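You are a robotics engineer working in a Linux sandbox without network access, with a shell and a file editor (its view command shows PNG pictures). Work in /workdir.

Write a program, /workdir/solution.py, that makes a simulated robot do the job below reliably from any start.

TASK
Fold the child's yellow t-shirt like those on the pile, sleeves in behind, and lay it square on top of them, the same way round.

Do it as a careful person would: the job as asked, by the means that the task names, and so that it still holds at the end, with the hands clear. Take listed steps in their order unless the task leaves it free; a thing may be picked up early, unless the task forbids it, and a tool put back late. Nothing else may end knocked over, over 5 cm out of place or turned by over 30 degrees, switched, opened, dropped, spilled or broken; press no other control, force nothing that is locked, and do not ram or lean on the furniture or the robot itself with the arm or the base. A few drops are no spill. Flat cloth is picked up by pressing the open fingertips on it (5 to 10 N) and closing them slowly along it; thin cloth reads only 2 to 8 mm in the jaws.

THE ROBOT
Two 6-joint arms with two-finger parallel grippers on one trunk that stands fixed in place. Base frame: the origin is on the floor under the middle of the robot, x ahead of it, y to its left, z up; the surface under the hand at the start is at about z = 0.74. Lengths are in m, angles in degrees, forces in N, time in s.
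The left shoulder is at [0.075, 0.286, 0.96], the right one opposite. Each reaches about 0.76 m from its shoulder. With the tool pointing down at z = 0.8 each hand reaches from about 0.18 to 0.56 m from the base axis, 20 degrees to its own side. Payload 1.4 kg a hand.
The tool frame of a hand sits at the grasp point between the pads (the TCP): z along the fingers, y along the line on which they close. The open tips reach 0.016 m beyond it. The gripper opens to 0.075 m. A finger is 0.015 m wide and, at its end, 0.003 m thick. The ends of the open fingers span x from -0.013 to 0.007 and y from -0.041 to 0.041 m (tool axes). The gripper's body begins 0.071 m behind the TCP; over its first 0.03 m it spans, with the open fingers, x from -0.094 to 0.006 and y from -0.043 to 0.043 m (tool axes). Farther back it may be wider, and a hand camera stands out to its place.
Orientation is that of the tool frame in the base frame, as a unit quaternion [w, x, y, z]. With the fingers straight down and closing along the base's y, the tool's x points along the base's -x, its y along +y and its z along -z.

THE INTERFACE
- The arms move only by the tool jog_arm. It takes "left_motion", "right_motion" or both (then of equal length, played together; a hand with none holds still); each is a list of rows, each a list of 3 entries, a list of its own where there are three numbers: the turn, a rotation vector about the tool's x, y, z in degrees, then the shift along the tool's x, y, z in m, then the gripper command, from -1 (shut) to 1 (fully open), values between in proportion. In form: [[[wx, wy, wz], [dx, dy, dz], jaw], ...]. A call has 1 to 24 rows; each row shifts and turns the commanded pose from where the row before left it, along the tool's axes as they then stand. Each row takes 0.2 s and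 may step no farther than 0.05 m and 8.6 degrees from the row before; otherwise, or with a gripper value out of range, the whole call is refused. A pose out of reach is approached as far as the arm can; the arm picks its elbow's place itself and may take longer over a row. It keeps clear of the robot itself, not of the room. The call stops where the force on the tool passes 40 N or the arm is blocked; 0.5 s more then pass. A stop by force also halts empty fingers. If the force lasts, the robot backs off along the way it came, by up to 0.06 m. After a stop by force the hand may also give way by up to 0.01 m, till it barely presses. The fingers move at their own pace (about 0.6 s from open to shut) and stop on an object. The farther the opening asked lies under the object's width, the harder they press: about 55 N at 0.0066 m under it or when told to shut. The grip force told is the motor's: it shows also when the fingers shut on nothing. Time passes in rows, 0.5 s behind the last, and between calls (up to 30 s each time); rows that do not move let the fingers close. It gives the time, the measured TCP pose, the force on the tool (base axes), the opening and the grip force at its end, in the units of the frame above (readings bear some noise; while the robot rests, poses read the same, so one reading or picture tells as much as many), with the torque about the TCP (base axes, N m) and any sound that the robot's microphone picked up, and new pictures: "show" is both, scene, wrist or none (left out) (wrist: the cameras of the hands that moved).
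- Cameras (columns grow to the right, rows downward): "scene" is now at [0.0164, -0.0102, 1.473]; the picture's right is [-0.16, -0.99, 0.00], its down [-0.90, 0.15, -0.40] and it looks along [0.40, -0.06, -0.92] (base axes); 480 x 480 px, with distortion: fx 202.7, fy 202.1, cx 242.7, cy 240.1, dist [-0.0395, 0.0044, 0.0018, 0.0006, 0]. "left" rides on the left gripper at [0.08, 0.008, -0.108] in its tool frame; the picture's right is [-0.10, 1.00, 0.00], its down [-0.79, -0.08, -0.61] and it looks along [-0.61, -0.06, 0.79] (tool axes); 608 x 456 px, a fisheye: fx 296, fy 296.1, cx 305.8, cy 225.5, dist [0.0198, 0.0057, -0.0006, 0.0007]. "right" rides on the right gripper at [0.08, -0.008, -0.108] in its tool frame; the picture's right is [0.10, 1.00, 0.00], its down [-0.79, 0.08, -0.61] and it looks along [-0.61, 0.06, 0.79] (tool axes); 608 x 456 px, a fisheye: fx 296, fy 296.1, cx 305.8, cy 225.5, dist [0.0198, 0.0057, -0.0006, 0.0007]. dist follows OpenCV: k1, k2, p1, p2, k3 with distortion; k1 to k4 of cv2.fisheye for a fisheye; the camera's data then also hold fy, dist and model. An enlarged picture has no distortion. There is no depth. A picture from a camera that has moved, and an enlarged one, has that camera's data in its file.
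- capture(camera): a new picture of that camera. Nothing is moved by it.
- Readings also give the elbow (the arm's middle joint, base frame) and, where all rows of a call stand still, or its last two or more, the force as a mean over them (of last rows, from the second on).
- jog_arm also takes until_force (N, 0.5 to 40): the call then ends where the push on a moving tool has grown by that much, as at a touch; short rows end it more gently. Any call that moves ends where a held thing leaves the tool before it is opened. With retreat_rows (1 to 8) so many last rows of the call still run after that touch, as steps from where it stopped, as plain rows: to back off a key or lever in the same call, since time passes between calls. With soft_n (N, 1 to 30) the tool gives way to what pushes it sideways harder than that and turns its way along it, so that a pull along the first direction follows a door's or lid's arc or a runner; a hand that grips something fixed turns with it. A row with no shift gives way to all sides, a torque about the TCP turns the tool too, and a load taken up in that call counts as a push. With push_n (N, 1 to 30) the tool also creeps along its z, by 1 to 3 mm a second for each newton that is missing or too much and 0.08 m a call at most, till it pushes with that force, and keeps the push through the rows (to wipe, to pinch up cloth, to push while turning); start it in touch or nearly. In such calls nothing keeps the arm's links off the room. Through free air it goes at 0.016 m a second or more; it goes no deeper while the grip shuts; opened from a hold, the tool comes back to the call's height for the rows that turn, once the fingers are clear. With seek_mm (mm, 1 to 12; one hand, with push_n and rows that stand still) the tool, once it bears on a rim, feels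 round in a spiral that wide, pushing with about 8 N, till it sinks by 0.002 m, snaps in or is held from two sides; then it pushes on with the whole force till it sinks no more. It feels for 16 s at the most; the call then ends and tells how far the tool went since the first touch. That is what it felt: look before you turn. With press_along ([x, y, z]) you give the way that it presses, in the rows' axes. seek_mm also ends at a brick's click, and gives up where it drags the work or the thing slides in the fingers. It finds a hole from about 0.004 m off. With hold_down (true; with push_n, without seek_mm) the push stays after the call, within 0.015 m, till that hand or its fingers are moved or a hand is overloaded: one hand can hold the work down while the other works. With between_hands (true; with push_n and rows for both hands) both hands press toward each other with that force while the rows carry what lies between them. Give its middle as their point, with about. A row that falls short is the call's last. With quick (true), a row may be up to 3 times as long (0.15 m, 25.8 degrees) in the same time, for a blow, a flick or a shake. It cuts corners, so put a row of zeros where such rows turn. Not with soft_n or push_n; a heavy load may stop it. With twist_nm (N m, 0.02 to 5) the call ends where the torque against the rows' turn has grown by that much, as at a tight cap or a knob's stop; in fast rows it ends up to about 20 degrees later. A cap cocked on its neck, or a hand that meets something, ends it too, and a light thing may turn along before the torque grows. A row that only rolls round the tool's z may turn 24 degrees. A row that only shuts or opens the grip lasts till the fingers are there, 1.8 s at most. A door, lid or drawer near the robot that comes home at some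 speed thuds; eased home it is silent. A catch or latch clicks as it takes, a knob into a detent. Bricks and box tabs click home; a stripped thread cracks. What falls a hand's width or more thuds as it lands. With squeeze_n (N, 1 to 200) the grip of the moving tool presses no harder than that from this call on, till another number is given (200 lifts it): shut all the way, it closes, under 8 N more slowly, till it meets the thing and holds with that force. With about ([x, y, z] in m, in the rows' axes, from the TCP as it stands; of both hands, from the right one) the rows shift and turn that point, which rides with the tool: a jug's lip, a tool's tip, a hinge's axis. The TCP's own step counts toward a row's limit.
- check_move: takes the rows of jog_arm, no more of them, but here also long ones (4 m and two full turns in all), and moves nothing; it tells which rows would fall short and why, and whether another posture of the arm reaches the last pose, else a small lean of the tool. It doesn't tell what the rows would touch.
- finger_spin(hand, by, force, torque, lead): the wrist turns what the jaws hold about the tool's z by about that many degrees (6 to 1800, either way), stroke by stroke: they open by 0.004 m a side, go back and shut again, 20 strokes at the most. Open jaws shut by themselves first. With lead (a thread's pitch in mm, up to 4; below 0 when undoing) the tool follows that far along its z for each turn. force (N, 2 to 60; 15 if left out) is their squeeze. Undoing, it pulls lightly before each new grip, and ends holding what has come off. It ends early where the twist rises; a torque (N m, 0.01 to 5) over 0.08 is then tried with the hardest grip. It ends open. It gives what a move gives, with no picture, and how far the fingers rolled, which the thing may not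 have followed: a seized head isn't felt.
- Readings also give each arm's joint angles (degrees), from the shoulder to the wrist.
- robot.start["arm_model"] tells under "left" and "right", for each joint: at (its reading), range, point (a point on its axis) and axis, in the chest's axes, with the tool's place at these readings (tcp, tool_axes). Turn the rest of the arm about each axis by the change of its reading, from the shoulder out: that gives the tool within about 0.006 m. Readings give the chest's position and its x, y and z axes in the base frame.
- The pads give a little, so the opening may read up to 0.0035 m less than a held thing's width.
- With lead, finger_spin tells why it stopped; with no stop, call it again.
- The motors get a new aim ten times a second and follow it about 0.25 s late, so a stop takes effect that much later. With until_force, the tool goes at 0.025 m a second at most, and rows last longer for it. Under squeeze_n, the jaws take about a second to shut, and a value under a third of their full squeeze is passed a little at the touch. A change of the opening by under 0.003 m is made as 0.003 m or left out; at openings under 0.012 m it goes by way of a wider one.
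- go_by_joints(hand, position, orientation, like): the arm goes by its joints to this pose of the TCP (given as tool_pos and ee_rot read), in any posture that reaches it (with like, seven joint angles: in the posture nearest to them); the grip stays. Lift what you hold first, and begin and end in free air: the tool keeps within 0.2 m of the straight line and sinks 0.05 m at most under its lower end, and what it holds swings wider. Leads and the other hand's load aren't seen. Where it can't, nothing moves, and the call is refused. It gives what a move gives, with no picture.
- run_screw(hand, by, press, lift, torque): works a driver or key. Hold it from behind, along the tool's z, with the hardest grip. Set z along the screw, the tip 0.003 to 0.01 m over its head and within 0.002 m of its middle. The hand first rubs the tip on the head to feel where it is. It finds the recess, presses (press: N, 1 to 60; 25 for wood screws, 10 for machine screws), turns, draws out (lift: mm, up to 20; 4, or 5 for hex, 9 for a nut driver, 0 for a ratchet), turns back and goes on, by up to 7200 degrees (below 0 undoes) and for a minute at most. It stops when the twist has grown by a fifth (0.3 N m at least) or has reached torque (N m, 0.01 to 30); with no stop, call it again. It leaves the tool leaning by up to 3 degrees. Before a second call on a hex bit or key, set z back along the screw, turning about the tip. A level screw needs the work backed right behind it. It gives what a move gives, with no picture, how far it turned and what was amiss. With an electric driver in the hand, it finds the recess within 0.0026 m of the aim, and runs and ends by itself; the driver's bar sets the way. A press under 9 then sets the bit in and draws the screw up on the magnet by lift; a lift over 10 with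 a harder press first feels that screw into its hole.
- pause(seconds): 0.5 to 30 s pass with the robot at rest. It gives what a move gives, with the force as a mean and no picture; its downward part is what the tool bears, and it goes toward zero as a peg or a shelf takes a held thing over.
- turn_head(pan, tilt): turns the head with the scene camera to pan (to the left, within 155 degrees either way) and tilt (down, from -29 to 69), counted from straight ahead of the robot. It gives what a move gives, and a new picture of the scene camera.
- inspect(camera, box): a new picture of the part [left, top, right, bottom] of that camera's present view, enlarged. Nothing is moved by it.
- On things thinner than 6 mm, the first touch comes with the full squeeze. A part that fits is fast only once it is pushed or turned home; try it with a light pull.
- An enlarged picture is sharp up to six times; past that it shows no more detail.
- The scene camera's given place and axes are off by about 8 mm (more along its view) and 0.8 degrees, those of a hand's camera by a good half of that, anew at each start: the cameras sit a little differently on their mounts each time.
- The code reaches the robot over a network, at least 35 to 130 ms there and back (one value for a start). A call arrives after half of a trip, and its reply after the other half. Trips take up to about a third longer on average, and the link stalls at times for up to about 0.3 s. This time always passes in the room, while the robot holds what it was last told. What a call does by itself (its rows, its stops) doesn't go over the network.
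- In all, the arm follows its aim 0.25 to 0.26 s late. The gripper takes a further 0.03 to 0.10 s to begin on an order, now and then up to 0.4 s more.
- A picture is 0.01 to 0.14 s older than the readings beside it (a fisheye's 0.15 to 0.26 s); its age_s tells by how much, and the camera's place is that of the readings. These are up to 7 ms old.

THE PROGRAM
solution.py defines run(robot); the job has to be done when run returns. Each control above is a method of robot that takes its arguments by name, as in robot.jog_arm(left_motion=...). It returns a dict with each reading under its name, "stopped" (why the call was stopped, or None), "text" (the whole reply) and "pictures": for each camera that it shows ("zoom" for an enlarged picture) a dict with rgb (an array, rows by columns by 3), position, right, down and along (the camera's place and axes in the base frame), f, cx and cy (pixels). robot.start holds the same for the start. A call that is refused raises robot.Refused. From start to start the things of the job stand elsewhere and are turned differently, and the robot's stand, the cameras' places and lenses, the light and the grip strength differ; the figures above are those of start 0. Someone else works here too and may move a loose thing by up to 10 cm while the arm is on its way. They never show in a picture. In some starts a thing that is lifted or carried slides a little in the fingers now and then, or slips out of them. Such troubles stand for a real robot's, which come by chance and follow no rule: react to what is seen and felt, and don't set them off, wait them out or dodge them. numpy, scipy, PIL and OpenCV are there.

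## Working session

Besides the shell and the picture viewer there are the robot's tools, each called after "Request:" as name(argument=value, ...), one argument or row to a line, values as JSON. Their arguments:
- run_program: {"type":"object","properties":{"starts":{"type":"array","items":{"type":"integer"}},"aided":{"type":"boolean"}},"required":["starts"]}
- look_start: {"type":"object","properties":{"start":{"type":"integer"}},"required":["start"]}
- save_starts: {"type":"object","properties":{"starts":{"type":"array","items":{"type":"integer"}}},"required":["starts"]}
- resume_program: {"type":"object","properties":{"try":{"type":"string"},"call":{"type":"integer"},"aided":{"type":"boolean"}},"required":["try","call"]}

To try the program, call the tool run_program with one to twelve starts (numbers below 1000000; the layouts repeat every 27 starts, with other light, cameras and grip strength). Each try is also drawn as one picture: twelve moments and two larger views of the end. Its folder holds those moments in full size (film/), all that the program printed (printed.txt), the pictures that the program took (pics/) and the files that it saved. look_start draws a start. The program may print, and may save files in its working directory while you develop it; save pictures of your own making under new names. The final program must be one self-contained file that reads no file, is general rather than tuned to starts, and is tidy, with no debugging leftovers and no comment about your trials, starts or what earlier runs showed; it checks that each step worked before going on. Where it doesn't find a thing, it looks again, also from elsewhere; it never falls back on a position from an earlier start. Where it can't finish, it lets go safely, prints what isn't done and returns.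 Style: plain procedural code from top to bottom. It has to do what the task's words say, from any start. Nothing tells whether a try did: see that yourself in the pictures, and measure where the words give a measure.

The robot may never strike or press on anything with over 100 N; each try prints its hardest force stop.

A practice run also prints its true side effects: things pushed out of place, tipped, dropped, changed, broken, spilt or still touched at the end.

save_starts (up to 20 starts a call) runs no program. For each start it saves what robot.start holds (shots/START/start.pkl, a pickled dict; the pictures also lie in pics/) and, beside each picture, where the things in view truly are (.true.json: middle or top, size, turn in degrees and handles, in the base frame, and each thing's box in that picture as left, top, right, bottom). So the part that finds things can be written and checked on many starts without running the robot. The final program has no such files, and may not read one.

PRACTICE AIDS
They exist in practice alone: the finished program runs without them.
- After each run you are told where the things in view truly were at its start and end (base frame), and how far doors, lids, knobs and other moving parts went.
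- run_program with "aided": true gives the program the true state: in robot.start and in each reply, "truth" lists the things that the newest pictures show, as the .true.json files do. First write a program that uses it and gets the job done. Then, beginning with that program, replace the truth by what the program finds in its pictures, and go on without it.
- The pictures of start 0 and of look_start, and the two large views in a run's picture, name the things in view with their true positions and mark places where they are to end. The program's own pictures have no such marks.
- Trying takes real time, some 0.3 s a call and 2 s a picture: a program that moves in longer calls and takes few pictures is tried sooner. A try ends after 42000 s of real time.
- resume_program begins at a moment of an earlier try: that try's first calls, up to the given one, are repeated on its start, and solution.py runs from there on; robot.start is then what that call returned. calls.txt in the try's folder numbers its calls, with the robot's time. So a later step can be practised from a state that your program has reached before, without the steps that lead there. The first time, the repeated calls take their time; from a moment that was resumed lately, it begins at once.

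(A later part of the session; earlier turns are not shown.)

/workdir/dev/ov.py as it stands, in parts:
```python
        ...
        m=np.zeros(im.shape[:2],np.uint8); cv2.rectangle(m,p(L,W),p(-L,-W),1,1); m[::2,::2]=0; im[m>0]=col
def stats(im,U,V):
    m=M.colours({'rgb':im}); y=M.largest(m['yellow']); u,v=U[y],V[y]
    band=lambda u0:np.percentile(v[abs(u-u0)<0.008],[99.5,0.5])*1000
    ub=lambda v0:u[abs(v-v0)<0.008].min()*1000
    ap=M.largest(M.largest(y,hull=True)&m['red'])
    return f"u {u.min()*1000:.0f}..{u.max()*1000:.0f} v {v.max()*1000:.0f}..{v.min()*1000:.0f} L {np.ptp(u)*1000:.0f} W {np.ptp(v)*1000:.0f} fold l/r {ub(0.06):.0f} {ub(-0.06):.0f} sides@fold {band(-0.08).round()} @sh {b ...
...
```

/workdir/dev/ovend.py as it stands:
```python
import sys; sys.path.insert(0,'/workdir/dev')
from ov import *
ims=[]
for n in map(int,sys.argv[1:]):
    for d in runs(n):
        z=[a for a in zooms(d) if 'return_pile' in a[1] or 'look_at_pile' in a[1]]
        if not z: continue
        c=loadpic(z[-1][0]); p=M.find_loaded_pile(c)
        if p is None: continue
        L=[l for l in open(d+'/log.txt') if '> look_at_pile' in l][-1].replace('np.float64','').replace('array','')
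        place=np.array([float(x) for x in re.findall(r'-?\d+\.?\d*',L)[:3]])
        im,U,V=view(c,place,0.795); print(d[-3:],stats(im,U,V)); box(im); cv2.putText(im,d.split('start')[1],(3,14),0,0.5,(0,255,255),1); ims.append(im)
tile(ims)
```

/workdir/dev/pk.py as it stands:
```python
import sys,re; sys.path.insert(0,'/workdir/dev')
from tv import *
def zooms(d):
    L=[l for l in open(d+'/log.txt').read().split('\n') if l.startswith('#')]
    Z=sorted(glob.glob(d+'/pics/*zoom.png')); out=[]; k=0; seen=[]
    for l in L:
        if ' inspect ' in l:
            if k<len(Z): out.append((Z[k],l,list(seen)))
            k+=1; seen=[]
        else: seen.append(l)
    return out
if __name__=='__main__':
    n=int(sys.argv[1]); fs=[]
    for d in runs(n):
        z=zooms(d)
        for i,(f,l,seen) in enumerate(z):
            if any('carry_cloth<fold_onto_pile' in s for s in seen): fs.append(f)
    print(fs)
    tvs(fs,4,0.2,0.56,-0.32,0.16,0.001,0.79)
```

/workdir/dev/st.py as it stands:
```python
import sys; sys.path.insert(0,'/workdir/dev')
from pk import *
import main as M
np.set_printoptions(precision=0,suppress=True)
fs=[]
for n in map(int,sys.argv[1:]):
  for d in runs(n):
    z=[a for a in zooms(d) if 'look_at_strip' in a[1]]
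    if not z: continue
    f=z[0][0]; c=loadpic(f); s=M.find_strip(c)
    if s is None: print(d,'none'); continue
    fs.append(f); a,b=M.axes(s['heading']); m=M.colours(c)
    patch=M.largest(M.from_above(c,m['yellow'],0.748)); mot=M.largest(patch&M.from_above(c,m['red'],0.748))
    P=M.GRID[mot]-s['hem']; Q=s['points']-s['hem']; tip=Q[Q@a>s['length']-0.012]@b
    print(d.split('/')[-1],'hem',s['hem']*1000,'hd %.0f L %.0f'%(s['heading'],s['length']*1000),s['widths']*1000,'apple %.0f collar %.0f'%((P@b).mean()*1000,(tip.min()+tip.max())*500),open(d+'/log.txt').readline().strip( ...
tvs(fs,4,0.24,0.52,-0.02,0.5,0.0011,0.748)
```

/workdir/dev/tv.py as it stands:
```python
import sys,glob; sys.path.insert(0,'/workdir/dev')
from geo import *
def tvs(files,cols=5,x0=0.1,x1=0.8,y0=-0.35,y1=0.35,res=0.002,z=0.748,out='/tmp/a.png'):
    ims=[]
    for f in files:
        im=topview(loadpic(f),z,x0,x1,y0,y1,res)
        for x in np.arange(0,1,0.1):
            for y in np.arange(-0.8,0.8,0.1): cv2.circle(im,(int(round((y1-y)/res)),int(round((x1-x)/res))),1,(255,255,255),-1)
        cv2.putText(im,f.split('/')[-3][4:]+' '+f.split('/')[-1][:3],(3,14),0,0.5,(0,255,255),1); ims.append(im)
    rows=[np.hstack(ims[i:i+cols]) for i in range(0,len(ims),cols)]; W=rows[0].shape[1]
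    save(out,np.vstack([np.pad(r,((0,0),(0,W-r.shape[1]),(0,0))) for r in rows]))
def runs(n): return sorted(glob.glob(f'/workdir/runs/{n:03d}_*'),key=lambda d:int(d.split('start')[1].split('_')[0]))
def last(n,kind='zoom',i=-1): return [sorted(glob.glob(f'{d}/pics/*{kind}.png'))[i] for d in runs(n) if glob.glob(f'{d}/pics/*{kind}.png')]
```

```bash
cd /workdir; python3 dev/st.py 37; cp /tmp/a.png /tmp/st.png; python3 dev/ov.py 37; cp /tmp/a.png /tmp/ov.png; python3 dev/ovend.py 37; cp /tmp/a.png /tmp/ovend.png
```

```text
037_start405 hem [387.  25.] hd 86 L 432 [151. 150. 151. 154. 154. 152. 159. 154. 147.] apple -8 collar -6 405 {}
037_start407 hem [402.  -7.] hd 87 L 431 [162. 170. 175. 179. 183. 185. 187. 190. 189.] apple 12 collar 13 407 {'hrev': 0.157, 'back': 0.2}
037_start408 hem [360.   3.] hd 85 L 416 [154. 152. 150. 155. 157. 159. 158. 161. 156.] apple -5 collar -2 408 {'hrev': 0.147, 'back': 0.18}
037_start409 hem [390.  -9.] hd 91 L 414 [162. 170. 178. 180. 186. 188. 185. 180. 174.] apple 9 collar 0 409 {'hrev': 0.167, 'back': 0.205}
037_start411 hem [383.   5.] hd 88 L 431 [156. 158. 160. 164. 163. 165. 165. 163. 162.] apple -7 collar -7 411 {}
037_start413 hem [374.   1.] hd 87 L 421 [173. 170. 168. 167. 160. 159. 158. 148. 146.] apple 0 collar -2 413 {'hrev': 0.157, 'back': 0.2}
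037_start414 hem [387.   4.] hd 87 L 433 [148. 151. 151. 152. 151. 153. 154. 150. 150.] apple -10 collar -3 414 {'hrev': 0.147, 'back': 0.18}
037_start415 hem [425.   5.] hd 86 L 439 [181. 180. 183. 184. 184. 183. 176. 178. 174.] apple 6 collar 2 415 {'hrev': 0.167, 'back': 0.205}
037_start423 hem [378.  -3.] hd 85 L 415 [150. 153. 155. 157. 159. 155. 153. 151. 151.] apple -4 collar -21 423 {}
037_start424 hem [383. -11.] hd 88 L 431 [174. 170. 170. 170. 165. 165. 168. 166. 163.] apple -3 collar -5 424 {'hrev': 0.157, 'back': 0.2}
037_start428 hem [404. -60.] hd 91 L 426 [182. 173. 166. 162. 158. 160. 158. 156. 158.] apple 11 collar 9 428 {'hrev': 0.147, 'back': 0.18}
037_start429 hem [393.  18.] hd 86 L 438 [181. 178. 165. 162. 155. 156. 159. 158. 152.] apple 5 collar 3 429 {'hrev': 0.167, 'back': 0.205}
405 strip hd +7 hem u 178 v +9 | u -124..107 v 99..-99 L 231 W 198 fold l/r -123 -73 sides@fold [ 63. -89.] @sh [ 97. -97.] apple v -22
407 strip hd +8 hem u 192 v +12 | u -129..115 v 125..-108 L 244 W 233 fold l/r -129 -111 sides@fold [  91. -103.] @sh [122. -89.] apple v 2
408 strip hd +4 hem u 179 v -2 | u -116..117 v 121..-89 L 233 W 210 fold l/r -116 -92 sides@fold [ 80. -89.] @sh [112. -81.] apple v -12
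409 strip hd +6 hem u 192 v +10 | u -135..109 v 125..-109 L 244 W 234 fold l/r -120 -133 sides@fold [  86. -101.] @sh [124. -94.] apple v 0
411 strip hd +6 hem u 179 v +5 | u -126..102 v 106..-95 L 228 W 201 fold l/r -126 -88 sides@fold [ 79. -90.] @sh [ 99. -94.] apple v -15
413 strip hd +3 hem u 187 v -3 | u -132..114 v 116..-98 L 246 W 214 fold l/r -132 -124 sides@fold [ 77. -91.] @sh [114. -97.] apple v -6
414 strip hd +2 hem u 194 v -7 | u -124..101 v 102..-107 L 225 W 209 fold l/r -121 -123 sides@fold [ 73. -88.] @sh [ 100. -106.] apple v -17
415 strip hd -1 hem u 173 v +8 | u -137..109 v 107..-120 L 246 W 227 fold l/r -124 -135 sides@fold [  77. -117.] @sh [ 106. -116.] apple v -16
405 u -122..114 v 109..-96 L 236 W 205 fold l/r -120 -115 sides@fold [ 73. -85.] @sh [106. -95.] apple v -17
407 u -118..120 v 132..-111 L 238 W 243 fold l/r -115 -117 sides@fold [103. -99.] @sh [ 129. -109.] apple v 13
408 u -105..112 v 110..-97 L 217 W 207 fold l/r -104 -105 sides@fold [ 90. -80.] @sh [109. -92.] apple v -5
409 u -121..108 v 128..-133 L 229 W 261 fold l/r -119 -95 sides@fold [ 120. -100.] @sh [ 106. -128.] apple v -82
411 u -118..108 v 104..-90 L 226 W 194 fold l/r -117 -113 sides@fold [ 83. -88.] @sh [101. -90.] apple v -13
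413 u -121..115 v 112..-101 L 236 W 213 fold l/r -120 -117 sides@fold [ 86. -85.] @sh [ 109. -100.] apple v 2
414 u -110..100 v 114..-120 L 210 W 234 fold l/r -110 -81 sides@fold [ 109. -105.] @sh [ 102. -115.] apple v -92
415 u -132..113 v 112..-105 L 245 W 217 fold l/r -122 -132 sides@fold [  84. -101.] @sh [ 109. -104.] apple v -0Traceback (most recent call last):
  File "/workdir/dev/ov.py", line 30, in <module>
    print(d[-3:],f"strip hd {strip['heading']-pile['place'][2]:+.0f} hem u {s@a*1000:.0f} v {s@b*1000:+.0f} |",stats(im,U,V))
                                                                                                               ~~~~~^^^^^^^^
  File "/workdir/dev/ov.py", line 18, in stats
    return f"u {u.min()*1000:.0f}..{u.max()*1000:.0f} v {v.max()*1000:.0f}..{v.min()*1000:.0f} L {np.ptp(u)*1000:.0f} W {np.ptp(v)*1000:.0f} fold l/r {ub(0.06):.0f} {ub(-0.06):.0f} sides@fold {band(-0.08).round()} @sh {band(0.06).round()} apple v {V[ap].mean()*1000:.0f}"
                                                                                                                                                                                                 ~~~~^^^^^^^
  File "/workdir/dev/ov.py", line 15, in <lambda>
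    band=lambda u0:np.percentile(v[abs(u-u0)<0.008],[99.5,0.5])*1000
                   ~~~~~~~~~~~~~^^^^^^^^^^^^^^^^^^^^^^^^^^^^^^^
    return _quantile_unchecked(
        a, q, axis, out, overwrite_input, method, keepdims, weights)
    return _ureduce(a,
                    func=_quantile_ureduce_func,
    ...<5 lines>...
                    overwrite_input=overwrite_input,
                    method=method)
    r = func(a, **kwargs)
    result = _quantile(arr,
                       quantiles=q,
    ...<2 lines>...
                       out=out,
                       weights=wgt)
    slices_having_nans = np.isnan(arr[-1, ...])
                                  ~~~^^^^^^^^^
IndexError: index -1 is out of bounds for axis 0 with size 0
Traceback (most recent call last):
  File "/workdir/dev/ovend.py", line 12, in <module>
    im,U,V=view(c,place,0.795); print(d[-3:],stats(im,U,V)); box(im); cv2.putText(im,d.split('start')[1],(3,14),0,0.5,(0,255,255),1); ims.append(im)
                                             ~~~~~^^^^^^^^
  File "/workdir/dev/ov.py", line 18, in stats
    return f"u {u.min()*1000:.0f}..{u.max()*1000:.0f} v {v.max()*1000:.0f}..{v.min()*1000:.0f} L {np.ptp(u)*1000:.0f} W {np.ptp(v)*1000:.0f} fold l/r {ub(0.06):.0f} {ub(-0.06):.0f} sides@fold {band(-0.08).round()} @sh {band(0.06).round()} apple v {V[ap].mean()*1000:.0f}"
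                                                                                                                                                       ~~^^^^^^
  File "/workdir/dev/ov.py", line 16, in <lambda>
    ub=lambda v0:u[abs(v-v0)<0.008].min()*1000
                 ~~~~~~~~~~~~~~~~~~~~~~^^
ValueError: zero-size array to reduction operation minimum which has no identity
```

View /tmp/st.png

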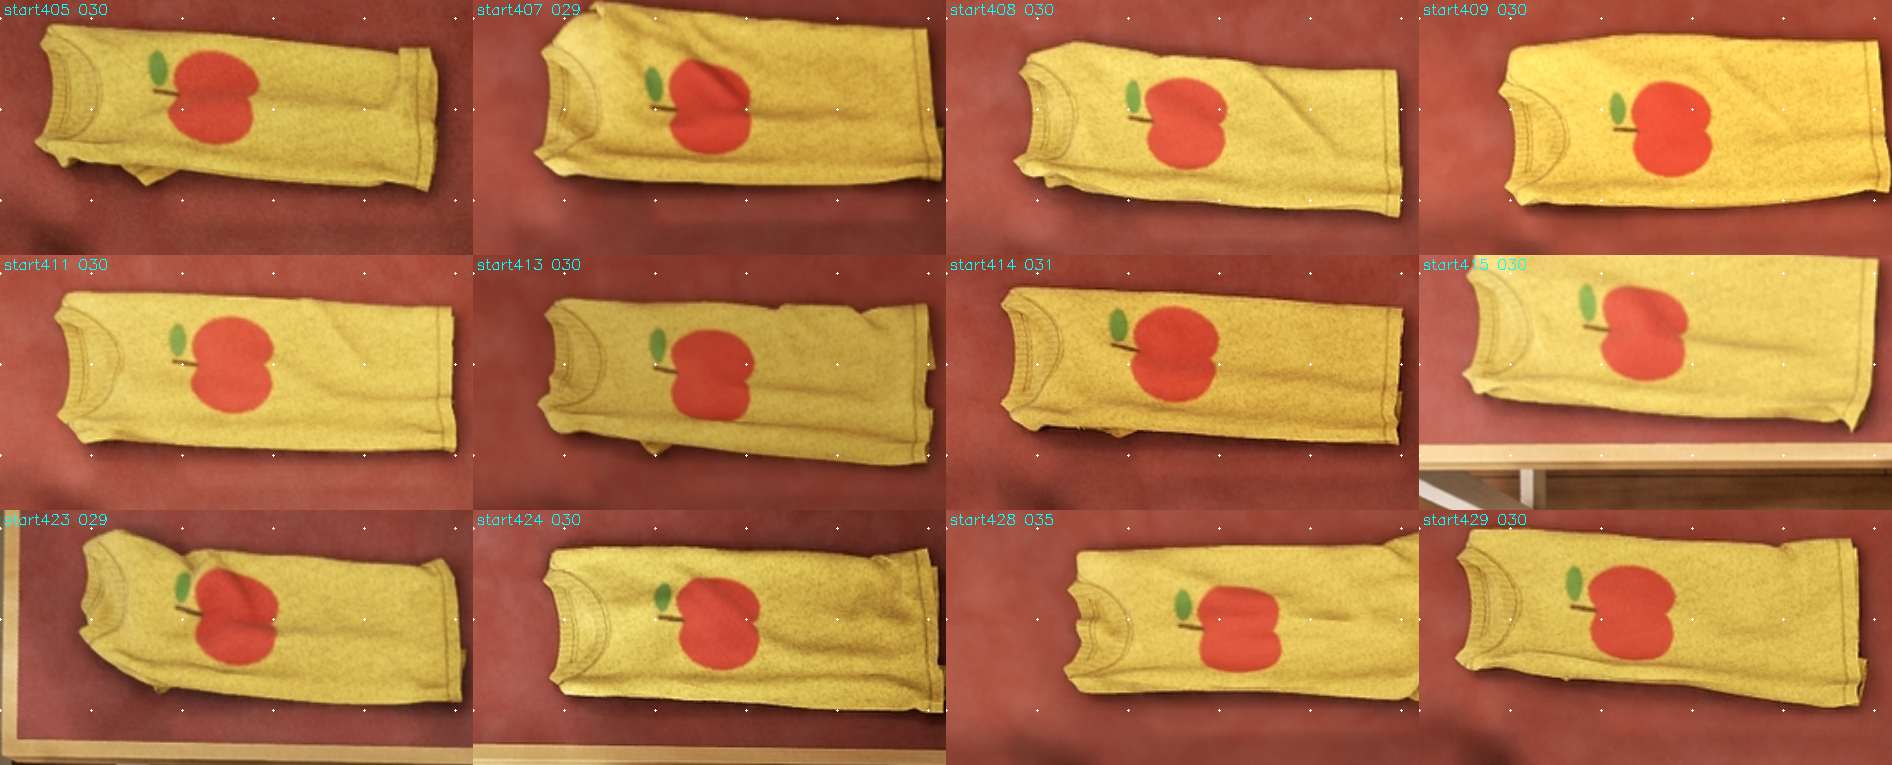

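View /tmp/ov.png

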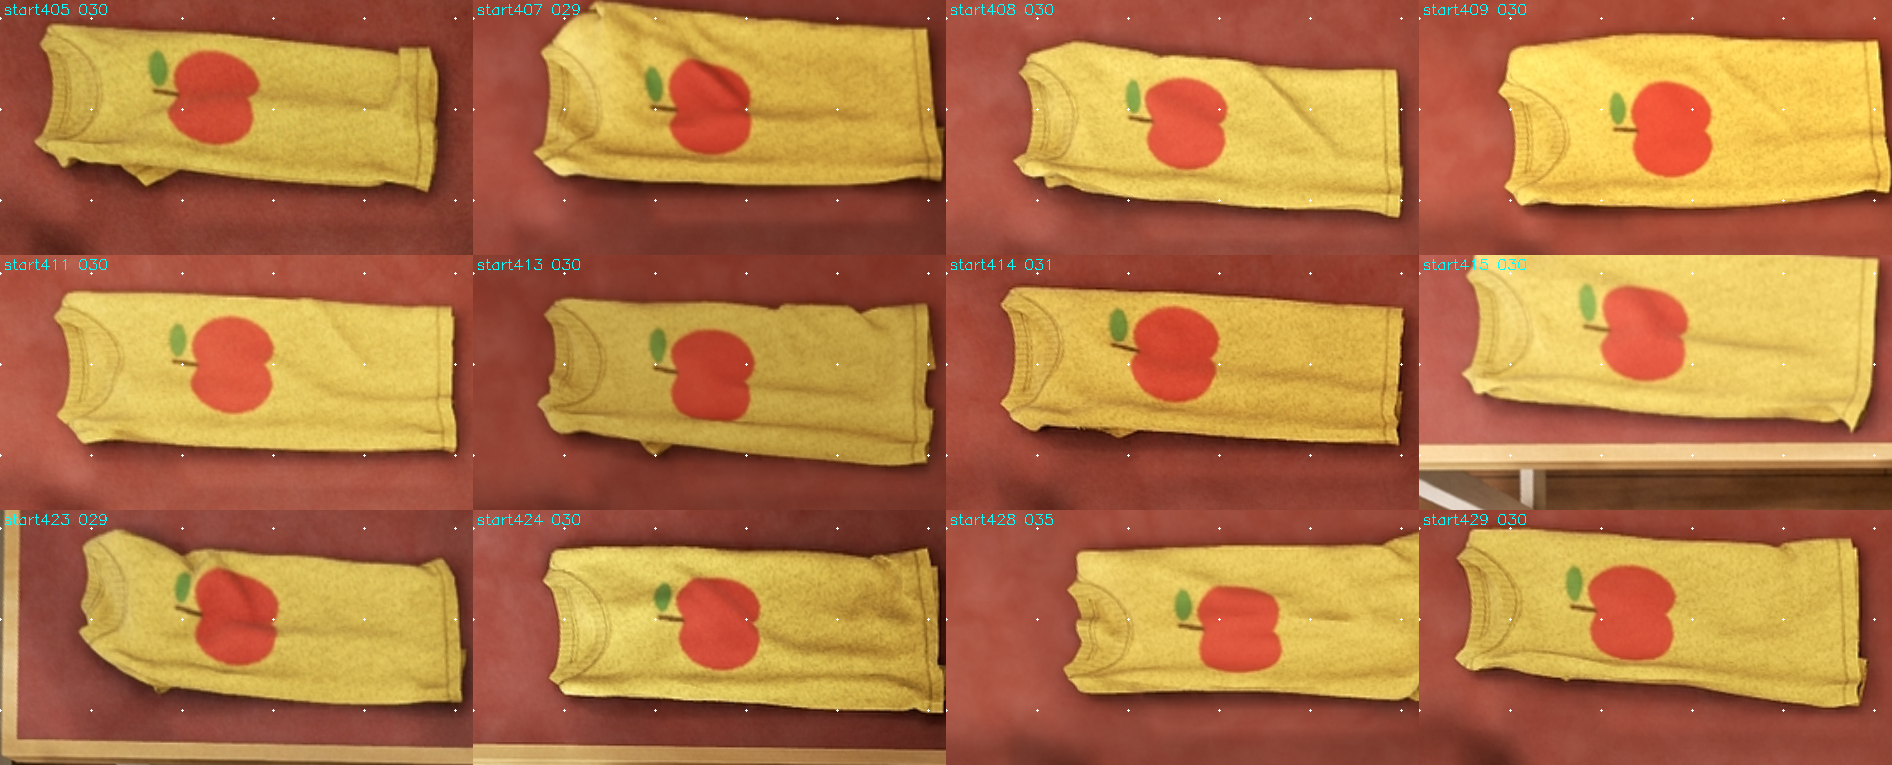

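View /tmp/ovend.png

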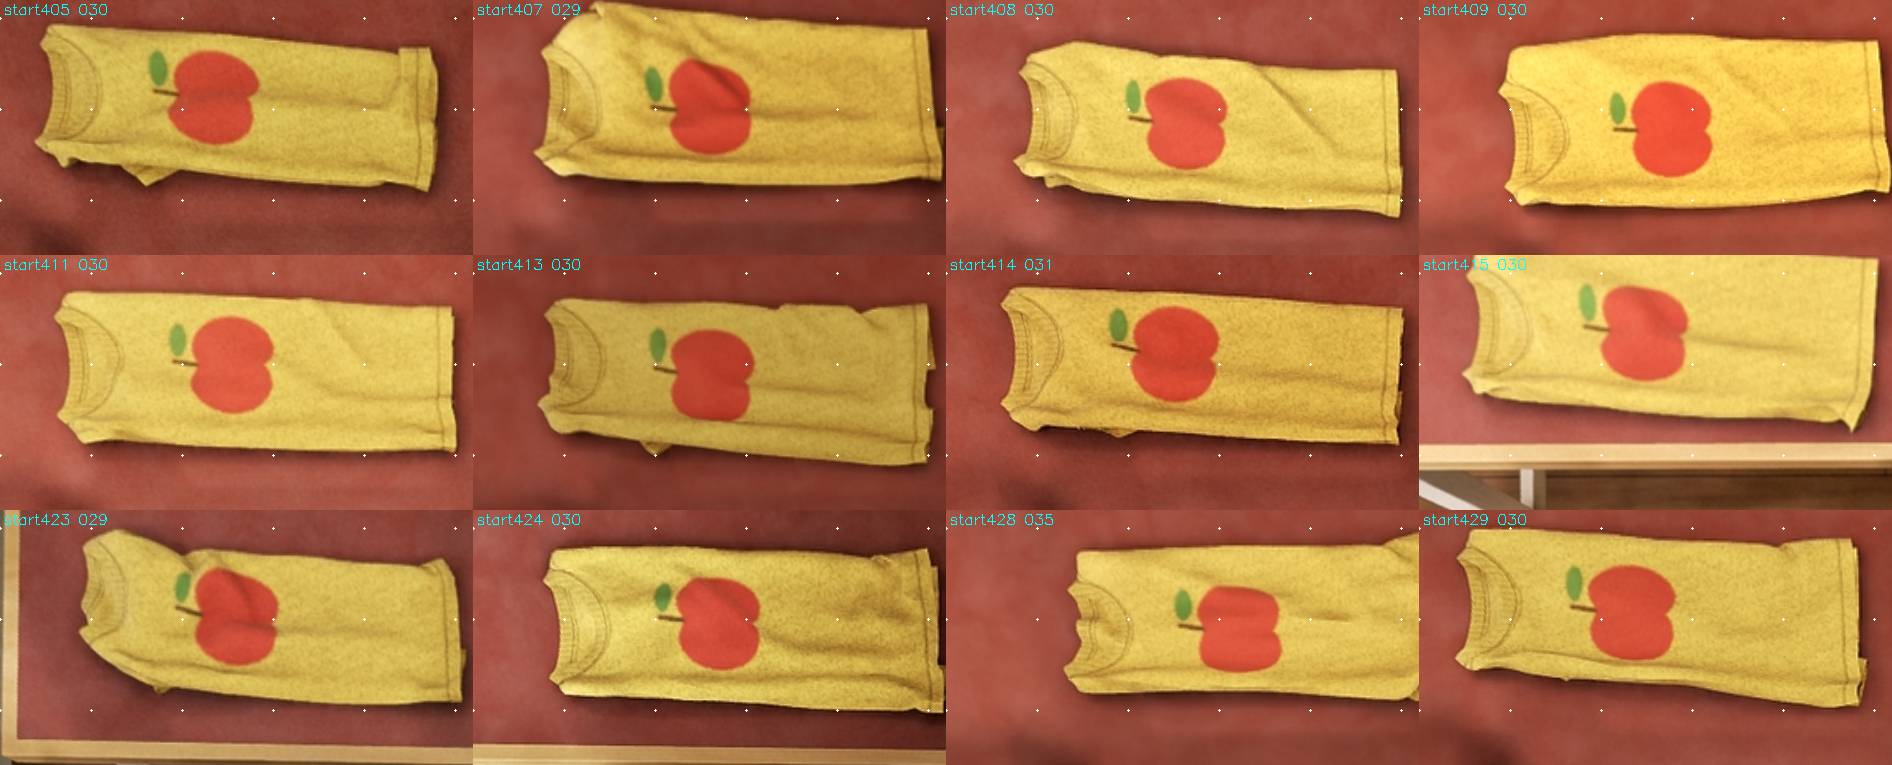

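```bash
cd /workdir; python3 - <<'E'
s=open('dev/ov.py').read()
s=s.replace("def stats(im,U,V):","def stats(im,U,V):\n    try: return stats0(im,U,V)\n    except Exception: return 'n/a'\ndef stats0(im,U,V):")
open('dev/ov.py','w').write(s)
E
python3 dev/ov.py 37 | tail -4; cp /tmp/a.png /tmp/ov.png; python3 dev/ovend.py 37 | tail -4; cp /tmp/a.png /tmp/ovend.png
```

```text
423 strip hd +1 hem u 185 v +1 | n/a
424 strip hd -2 hem u 178 v -10 | u -119..107 v 98..-120 L 226 W 218 fold l/r -114 -118 sides@fold [  79. -101.] @sh [  97. -118.] apple v -16
428 strip hd -2 hem u 180 v -5 | u -125..118 v 94..-111 L 243 W 205 fold l/r -109 -123 sides@fold [  78. -101.] @sh [  85. -106.] apple v -1
429 strip hd -6 hem u 186 v -2 | u -134..109 v 95..-110 L 243 W 205 fold l/r -134 -134 sides@fold [  75. -102.] @sh [  94. -107.] apple v -10
423 n/a
424 u -114..108 v 119..-103 L 222 W 222 fold l/r -113 -110 sides@fold [ 91. -94.] @sh [ 115. -102.] apple v -8
428 u -73..124 v 109..-99 L 197 W 208 fold l/r -64 -68 sides@fold [-15. -37.] @sh [ 98. -97.] apple v 7
429 u -130..112 v 103..-98 L 242 W 201 fold l/r -122 -126 sides@fold [ 77. -88.] @sh [101. -96.] apple v -5
```

View /tmp/ov.png

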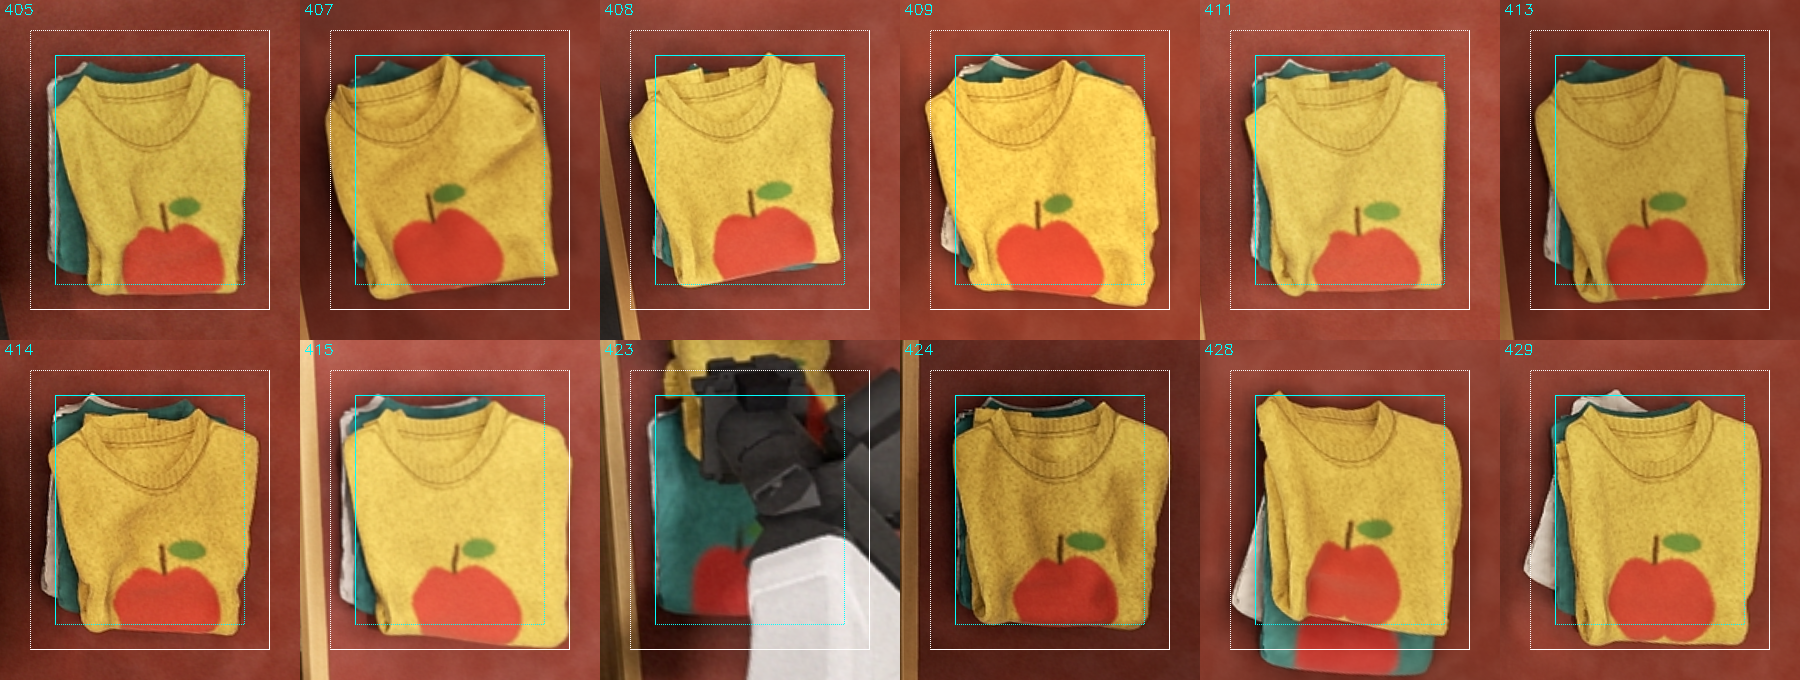

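View /tmp/ovend.png

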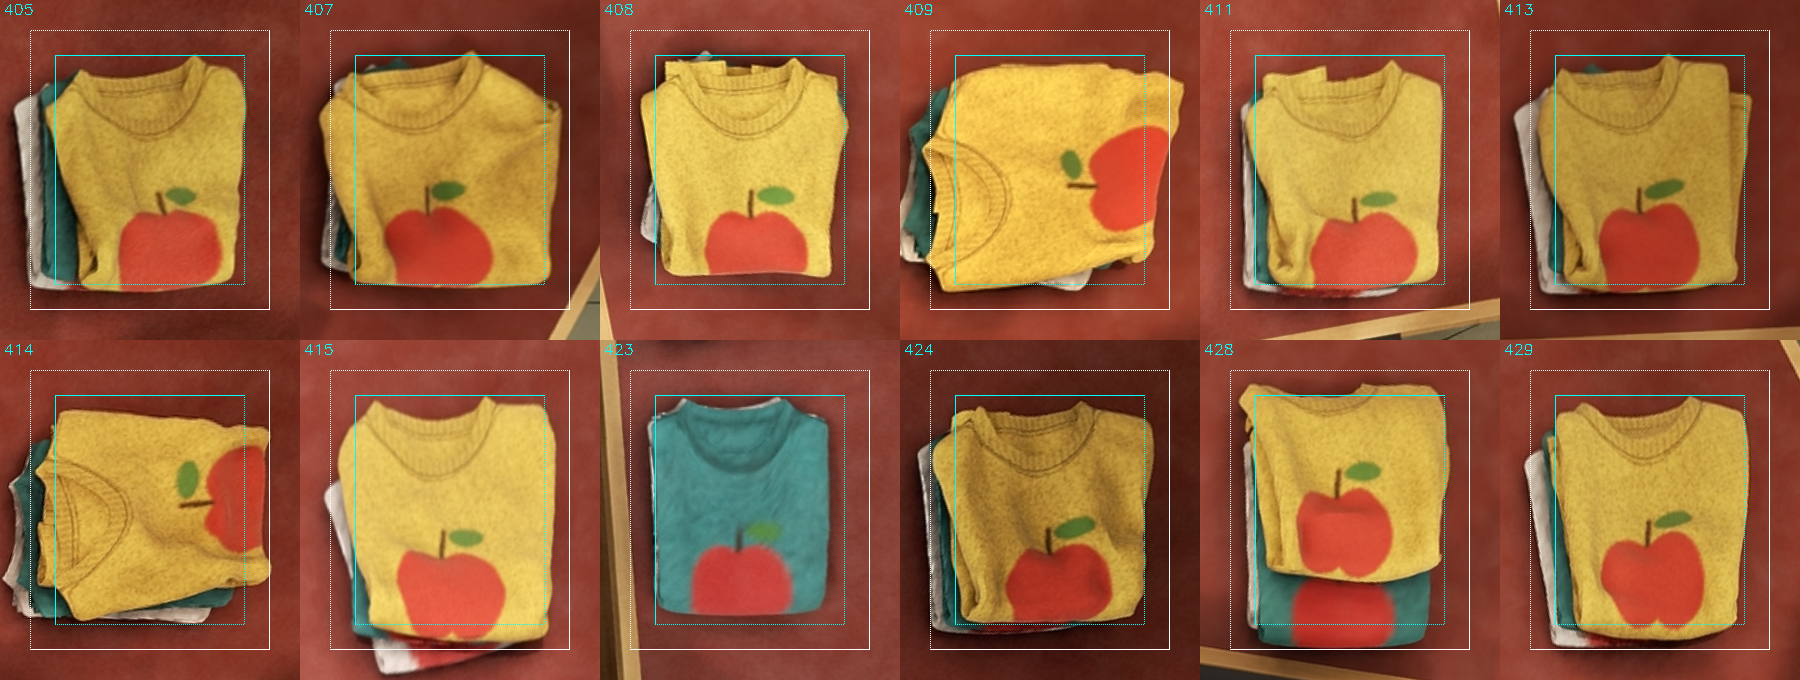

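```bash
cd /workdir/dev; cat pl.py | head -30; python3 pl.py 37 o | cut -c1-900
```

```text
import sys,re,glob
from tv import runs
for d in runs(int(sys.argv[1])):
    args=[a for a in sys.argv[2:] if a.isdigit()]
    if args and d.split('start')[1] not in args: continue
    fit=''; flags=''; out=[[],[]]; ph=0; home=''
    for l in open(d+'/log.txt'):
        l=l.replace('np.float64','').replace('array','').replace("'",'').strip()
        if 'fold_onto_pile' in l: ph=1; flags=''
        if '> find_pile' in l and not home and 'place' in l: home=l.split('place:')[1].split(']')[0]
        if 'STOP' in l and 'as much as was asked' not in l: flags+=' STOP'+l.split()[0]
        if 'TEXT' in l: flags+=' short'
        if '> hand_error' in l: fit=re.sub(r'\s+',' ',re.sub(r'[(),.]( |\])',r'\1',re.sub(r'[()]','',l[14:])))
        if '> push_pile' in l: out[ph].append('  '+re.sub(r'[(,] ',' ',l[13:-1]).replace('made ','')+' '+fit.split(' ',1)[1].replace('ok ','')+flags); flags=''
        if '> look_at_pile' in l:
            t=re.sub(r'\s+',' ',re.sub(r'[(),]','',l[15:]).replace('err ntdeg','E'))
            if 'E' in t: out[ph][-1]+=' -> '+t
    print('==',d[-3:],'home',home,'pushes',len(out[0]),len(out[1]))
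    for ph,k in enumerate('io'):
        if k in sys.argv[2:]: print('\n'.join(out[ph]))
== 405 home  [0.416, -0.511, 9.165 pushes 4 5
  rFw(10,-0)@180/5/7.8+0 [ 9. 14. 9] [ 3.4 -1.6 1.9] [0.89 0 ] -> [ 0.324 -0.232 52.026] E [ 4. -2.] 3.7
  rF(10,-37)@270/7/2.9-1 [ 9. 14. 9] [ 3.4 -1.6 1.9] [0.89 0 ] -> [ 0.333 -0.253 37.199] E [-7. -9.] 0.2
  hindered rFw(10,-0)@270/3/12.3+2 [ 9. 14. 9] [ 3.4 -1.6 1.9] [0.89 0 ] short short short short short short short short -> [ 0.333 -0.253 37.554] E [-118. -29.] 27.7
  rFw(10,-0)@270/7/4.3+2 [ 9. 14. 9] [ 3.4 -1.6 1.9] [0.89 0 ] -> [ 0.348 -0.283 22.033] E [-10. -2.] 6.5
  rFw(10,-0)@270/1/21.2+6 [ 9. 14. 9] [ 3.4 -1.6 1.9] [0.89 0 ] -> [ 0.397 -0.491 7.046] E [ 3. -3.] 0.6
== 407 home  [0.45, -0.464, 28.612 pushes 3 4
  rFw(10,-0)@180/5/7.8+2 [ 21. -44. -19] [-5 4.5 -1.9] [0.91 0 ] -> [ 0.339 -0.297 55.355] E [25. -3.] -3.5
  rF(16,-36)@270/7/3.8-7 [ 21. -44. -19] [-5 4.5 -1.9] [0.91 0 ] -> [ 0.37 -0.327 29.785] E [6. 1.] -5.3
  rFw(10,-0)@270/1/11.5-8 [ 21. -44. -19] [-5 4.5 -1.9] [0.91 0 ] -> [ 0.425 -0.429 22.117] E [0. 5.] 1.2
  rF(16,-19)@270/-1/3.3-8 [ 21. -44. -19] [-5 4.5 -1.9] [0.91 0 ] -> [ 0.443 -0.466 28.384] E [8. 2.] 3.7
== 408 home  [0.345, -0.445, 3.143 pushes 7 20
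  rFw(10,-0)@180/-2/12.3-4 [ 4. -26. -4] [-1.7 3.6 -0.4] [0.92 0 ] -> [ 0.342 -0.297 106.641] E [ 3. -2.] -2.3
  rFw(10,-0)@180/5/10.7-5 [ 4. -26. -4] [-1.7 3.6 -0.4] [0.92 0 ] -> [ 0.33 -0.398 84.518] E [-1. -8.] 15.7
  rFw(10,-0)@0/3/9.2-5 [ 4. -26. -4] [-1.7 3.6 -0.4] [0.92 0 ] -> [ 0.357 -0.313 75.504] E [-1. -5.] 9.5
  rFw(10,-0)@180/5/8.5-4 [ 4. -26. -4] [-1.7 3.6 -0.4] [0.92 0 ] -> [ 0.311 -0.378 63.056] E [-2. -9.] 17.5
  rF(16,36)@0/-1/4.3-3 [ 4. -26. -4] [-1.7 3.6 -0.4] [0.92 0 ] -> [ 0.333 -0.331 75.695] E [10. -0.] 8.3
  rFw(10,-0)@0/2/6.5-7 [ 4. -26. -4] [-1.7 3.6 -0.4] [0.92 0 ] -> [ 0.354 -0.274 75.765] E [-4. -1.] 9.9
  rFw(10,-0)@180/5/8.5-5 [ 4. -26. -4] [-1.7 3.6 -0.4] [0.92 0 ] -> [ 0.305 -0.344 63.449] E [ 3. -8.] 17.6
  rFw(10,-0)@0/-3/4.3-7 [ 4. -26. -4] [-1.7 3.6 -0.4] [0.92 0 ] -> [ 0.309 -0.306 80.69 ] E [-5. 10.] 8.6
  rF(16,36)@0/3/5.9-5 [ 4. -26. -4] [-1.7 3.6 -0.4] [0.92 0 ] -> [ 0.339 -0.25 70.859] E [ 4. -12.] 5.0
  rFw(10,-0)@180/5/6.5-6 [ 4. -26. -4] [-1.7 3.6 -0.4] [0.92 0 ] -> [ 0.302 -0.304 65.469] E [ 1. -4.] 17.6
  rF(16,36)@0/0/7.8-7 [ 4. -26. -4] [-1.7 3.6 -0.4] [0.92 0 ] -> [ 0.337 -0.233 73.533] E [ 1. -3.] 8.1
  rF(16,36)@0/3/6.5-7 [ 4. -26. -4] [-1.7 3.6 -0.4] [0.92 0 ] -> [ 0.373 -0.184 61.397] E [ -3. -13.] 4.2
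  rFw(10,-0)@180/5/7.8-6 [ 4. -26. -4] [-1.7 3.6 -0.4] [0.92 0 ] -> [ 0.313 -0.238 52.359] E [ 6. -7.] 18.5
  rFw(10,-0)@90/7/2.5-8 [ 4. -26. -4] [-1.7 3.6 -0.4] [0.92 0 ] -> [ 0.292 -0.217 50.728] E [ 4. -0.] 10.6
  rFw(10,-0)@90/7/1.5-8 [ 4. -26. -4] [-1.7 3.6 -0.4] [0.92 0 ] -> [ 0.281 -0.207 54.35 ] E [ 0. -0.] 10.9
  rF(10,37)@0/-5/8.5-8 [ 4. -26. -4] [-1.7 3.6 -0.4] [0.92 0 ] -> [ 0.3 -0.123 86.347] E [ 4. 11.] 2.1
  rFw(10,-0)@180/-2/11.5-8 [ 4. -26. -4] [-1.7 3.6 -0.4] [0.92 0 ] -> [ 0.305 -0.243 102.482] E [ 4. -7.] -1.3
  rFw(10,-0)@180/0/14.1-8 [ 4. -26. -4] [-1.7 3.6 -0.4] [0.92 0 ] -> [ 0.34 -0.38 100.179] E [0. 5.] -2.3
  rFw(10,-0)@180/5/6.5-8 [ 4. -26. -4] [-1.7 3.6 -0.4] [0.92 0 ] -> [ 0.334 -0.442 93.516] E [-1. -5.] 16.3
  rFw(10,-0)@0/3/14.1-8 [ 4. -26. -4] [-1.7 3.6 -0.4] [0.92 0 ] -> [ 0.361 -0.313 78.882] E [-7. -4.] 13.8
== 409 home  [0.424, -0.451, -14.314 pushes 2 7
  rFw(10,-0)@180/5/7.8+5 [ 3. -54. -2] [-2 -0.8 2.7] [0.94 0 ] -> [ 0.346 -0.316 73.539] E [30. 2.] 15.4
  rF(16,36)@0/4/6.5+5 [ 3. -54. -2] [-2 -0.8 2.7] [0.94 0 ] -> [ 0.379 -0.27 56.764] E [ -7. -11.] 1.3
  hindered rFw(10,-0)@270/6/18.0+8 [ 3. -54. -2] [-2 -0.8 2.7] [0.94 0 ] short short short short short short short short -> [ 0.379 -0.27 -33.141] E [-130. -104.] -12.5
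  rFw(10,-0)@90/-7/4.3+8 [ 3. -54. -2] [-2 -0.8 2.7] [0.94 0 ] -> [ 0.406 -0.224 -17.224] E [ 9. -9.] -5.5
  rFw(10,-0)@270/-5/11.5+4 [ 3. -54. -2] [-2 -0.8 2.7] [0.94 0 ] -> [ 0.414 -0.388 18.46 ] E [ 48. -20.] -5.7
  rFw(10,-0)@270/7/5.9+4 [ 3. -54. -2] [-2 -0.8 2.7] [0.94 0 ] -> [ 0.425 -0.497 5.387] E [48. 17.] 16.6
  rFw(10,-0)@90/7/3.8+4 [ 3. -54. -2] [-2 -0.8 2.7] [0.94 0 ] -> [ 0.428 -0.465 0.215] E [-6. -2.] 13.9
== 411 home  [0.358, -0.451, -11.65 pushes 3 9
  rFw(10,-0)@180/5/9.9-3 [ 7. -13. -6] [-1.1 1.4 -2.9] [0.98 0 ] -> [ 0.318 -0.279 58.633] E [10. 0.] 12.0
  rFw(10,-0)@180/5/2.1-7 [ 7. -13. -6] [-1.1 1.4 -2.9] [0.98 0 ] -> [ 0.303 -0.302 59.021] E [6. 1.] 8.4
  rF(16,36)@0/-3/4.8-8 [ 7. -13. -6] [-1.1 1.4 -2.9] [0.98 0 ] -> [ 0.317 -0.265 70.803] E [-8. 4.] 1.5
  rF(16,36)@0/1/7.8-5 [ 7. -13. -6] [-1.1 1.4 -2.9] [0.98 0 ] -> [ 0.349 -0.2 63.526] E [-5. -4.] 1.1
  rFw(10,-0)@180/5/5.9-3 [ 7. -13. -6] [-1.1 1.4 -2.9] [0.98 0 ] -> [ 0.307 -0.254 52.06 ] E [11. 2.] 10.7
  rFw(10,-0)@90/7/2.5-7 [ 7. -13. -6] [-1.1 1.4 -2.9] [0.98 0 ] -> [ 0.296 -0.243 46.066] E [-9. -2.] 6.5
  rF(10,-37)@270/7/4.3-4 [ 7. -13. -6] [-1.1 1.4 -2.9] [0.98 0 ] -> [ 0.31 -0.269 14.896] E [-12. -6.] -9.8
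  rFw(10,-0)@270/0/14.1+1 [ 7. -13. -6] [-1.1 1.4 -2.9] [0.98 0 ] -> [ 0.347 -0.406 15.236] E [1. 0.] 0.3
  rFw(10,-0)@270/7/4.8+0 [ 7. -13. -6] [-1.1 1.4 -2.9] [0.98 0 ] -> [ 0.349 -0.448 -10.162] E [-6. -1.] -1.5
== 413 home  [0.348, -0.438, 10.87 pushes 4 10
  rFw(10,-0)@180/5/9.9-6 [ -7. -34. 1] [-1.4 1 -3 ] [0.91 0 ] -> [ 0.304 -0.28 61.849] E [ 2. -11.] 12.5
  rF(16,36)@0/-2/4.8-7 [ -7. -34. 1] [-1.4 1 -3 ] [0.91 0 ] -> [ 0.322 -0.249 72.648] E [-13. -2.] 2.8
  rF(16,19)@0/2/5.9-2 [ -7. -34. 1] [-1.4 1 -3 ] [0.91 0 ] -> [ 0.341 -0.203 66.452] E [-9. -3.] 0.4
  rFw(10,-0)@180/5/6.5+2 [ -7. -34. 1] [-1.4 1 -3 ] [0.91 0 ] -> [ 0.285 -0.256 52.617] E [ 14. -12.] 11.5
  rF(10,37)@0/-5/4.3-4 [ -7. -34. 1] [-1.4 1 -3 ] [0.91 0 ] -> [ 0.294 -0.22 70.688] E [-6. 10.] 1.4
  rF(16,36)@0/1/9.9-1 [ -7. -34. 1] [-1.4 1 -3 ] [0.91 0 ] -> [ 0.343 -0.142 63.156] E [ -8. -16.] -2.0
  rFw(10,-0)@90/7/5.3+2 [ -7. -34. 1] [-1.4 1 -3 ] [0.91 0 ] -> [ 0.297 -0.113 41.047] E [-1. 8.] 6.0
  rF(16,-19)@270/7/2.9+2 [ -7. -34. 1] [-1.4 1 -3 ] [0.91 0 ] -> [ 0.302 -0.137 22.654] E [ -5. -10.] -3.0
  rFw(10,-0)@270/2/12.3+4 [ -7. -34. 1] [-1.4 1 -3 ] [0.91 0 ] short -> [ 0.343 -0.25 3.263] E [-6. 13.] -0.7
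  rFw(10,-0)@270/0/18.0+7 [ -7. -34. 1] [-1.4 1 -3 ] [0.91 0 ] -> [ 0.359 -0.433 -2.178] E [4. 6.] -5.4
== 414 home  [0.407, -0.412, -3.733 pushes 2 7
  rFw(10,-0)@180/5/6.5-0 [ 8. -22. -5] [-1.4 0 -2.4] [0.97 0 ] -> [ 0.341 -0.265 64.004] E [7. 1.] 7.9
  rF(16,36)@0/2/5.3-3 [ 8. -22. -5] [-1.4 0 -2.4] [0.97 0 ] -> [ 0.365 -0.227 55.651] E [-8. -2.] 0.6
  hindered rFw(10,-0)@270/6/15.0+0 [ 8. -22. -5] [-1.4 0 -2.4] [0.97 0 ] short short short short short short short short -> [ 0.366 -0.227 -34.361] E [-117. -79.] -22.0
  rFw(10,-0)@90/-7/4.3+0 [ 8. -22. -5] [-1.4 0 -2.4] [0.97 0 ] -> [ 0.39 -0.179 -16.8 ] E [10. -6.] -5.0
  rFw(10,-0)@270/-3/17.0-4 [ 8. -22. -5] [-1.4 0 -2.4] [0.97 0 ] -> [ 0.404 -0.371 7.902] E [26. -3.] -13.7
  rFw(10,-0)@270/4/4.3-4 [ 8. -22. -5] [-1.4 0 -2.4] [0.97 0 ] -> [ 0.411 -0.437 6.915] E [23. 8.] 11.9
  rFw(10,-0)@90/7/2.1-8 [ 8. -22. -5] [-1.4 0 -2.4] [0.97 0 ] -> [ 0.41 -0.421 5.253] E [-5. 0.] 9.6
== 415 home  [0.566, -0.33, -20.681 pushes 4 4
  hindered rF(16,19)@0/6/4.8+1 [ 9. -19. -2] [-1.2 -1.1 1.2] [0.92 0 ] short -> [ 0.45 -0.15 69.614] E [-12. -5.] 3.2
  rF(16,36)@270/7/5.9+1 [ 9. -19. -2] [-1.2 -1.1 1.2] [0.92 0 ] -> [ 0.484 -0.187 27.419] E [ -6. -12.] -11.4
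  rFw(10,-0)@270/1/19.0+3 [ 9. -19. -2] [-1.2 -1.1 1.2] [0.92 0 ] -> [ 0.548 -0.385 4.019] E [19. -6.] -9.2
  rFw(10,-0)@90/6/5.9-4 [ 9. -19. -2] [-1.2 -1.1 1.2] [0.92 0 ] -> [ 0.559 -0.35 -18.114] E [-20. -10.] 4.3
== 423 home  [0.52, -0.524, -20.686 pushes 5 0

== 424 home  [0.527, -0.356, 23.676 pushes 4 3
  hindered rF(16,19)@0/5/5.3-1 [14. -2. -5] [-6.8 3.9 -2.3] [0.82 0 ] short -> [ 0.402 -0.142 57.242] E [ 4. -3.] -8.7
  rFw(10,-0)@270/3/20.1-1 [14. -2. -5] [-6.8 3.9 -2.3] [0.82 0 ] -> [ 0.504 -0.311 6.898] E [ 6. -13.] -6.4
  rFw(10,-0)@270/-5/4.8-3 [14. -2. -5] [-6.8 3.9 -2.3] [0.82 0 ] -> [ 0.519 -0.359 19.729] E [3. 1.] -4.6
== 428 home  [0.382, -0.275, 10.286 pushes 3 5
  rFw(4,-0)@90/7/8.5+5 [ 22. -42. -7] [-6.1 3.9 -0.6] [0.89 0 ] -> [ 0.334 -0.222 41.786] E [16. -1.] -1.6
  hindered rFw(10,-0)@270/6/6.5-1 [ 22. -42. -7] [-6.1 3.9 -0.6] [0.89 0 ] short short short short short short short short -> [ 0.337 -0.223 43.099] E [-61. -14.] 31.3
  rF(10,-37)@270/2/3.3-1 [ 22. -42. -7] [-6.1 3.9 -0.6] [0.89 0 ] -> [ 0.363 -0.268 33.11 ] E [19. -9.] -4.9
  rFw(10,-0)@270/7/3.3-8 [ 22. -42. -7] [-6.1 3.9 -0.6] [0.89 0 ] -> [ 0.37 -0.304 14.348] E [ 4. -7.] -0.8
  rFw(10,-0)@90/3/2.5-8 [ 22. -42. -7] [-6.1 3.9 -0.6] [0.89 0 ] -> [ 0.368 -0.284 9.471] E [-5. -2.] 0.9
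== 429 home  [0.419, -0.447, -24.107 pushes 2 5
  rFw(10,-0)@180/5/10.7-2 [21. -1. -2] [ 1.4 -0.8 0.3] [0.87 0 ] -> [ 0.382 -0.299 73.658] E [ 8. 13.] 18.9
  rFw(10,-0)@0/5/5.3-5 [21. -1. -2] [ 1.4 -0.8 0.3] [0.87 0 ] -> [ 0.403 -0.271 55.095] E [-17. -10.] -0.4
  rFw(10,-0)@90/7/1.8+2 [21. -1. -2] [ 1.4 -0.8 0.3] [0.87 0 ] -> [ 0.401 -0.269 53.572] E [-16. -1.] 7.8
  rFw(10,-0)@90/7/1.8+8 [21. -1. -2] [ 1.4 -0.8 0.3] [0.87 0 ] -> [ 0.393 -0.264 45.513] E [-8. 1.] 1.3
  rFw(10,-0)@270/5/19.0+11 [21. -1. -2] [ 1.4 -0.8 0.3] [0.87 0 ] -> [ 0.407 -0.45 -28.239] E [ 17. -12.] -3.2
```

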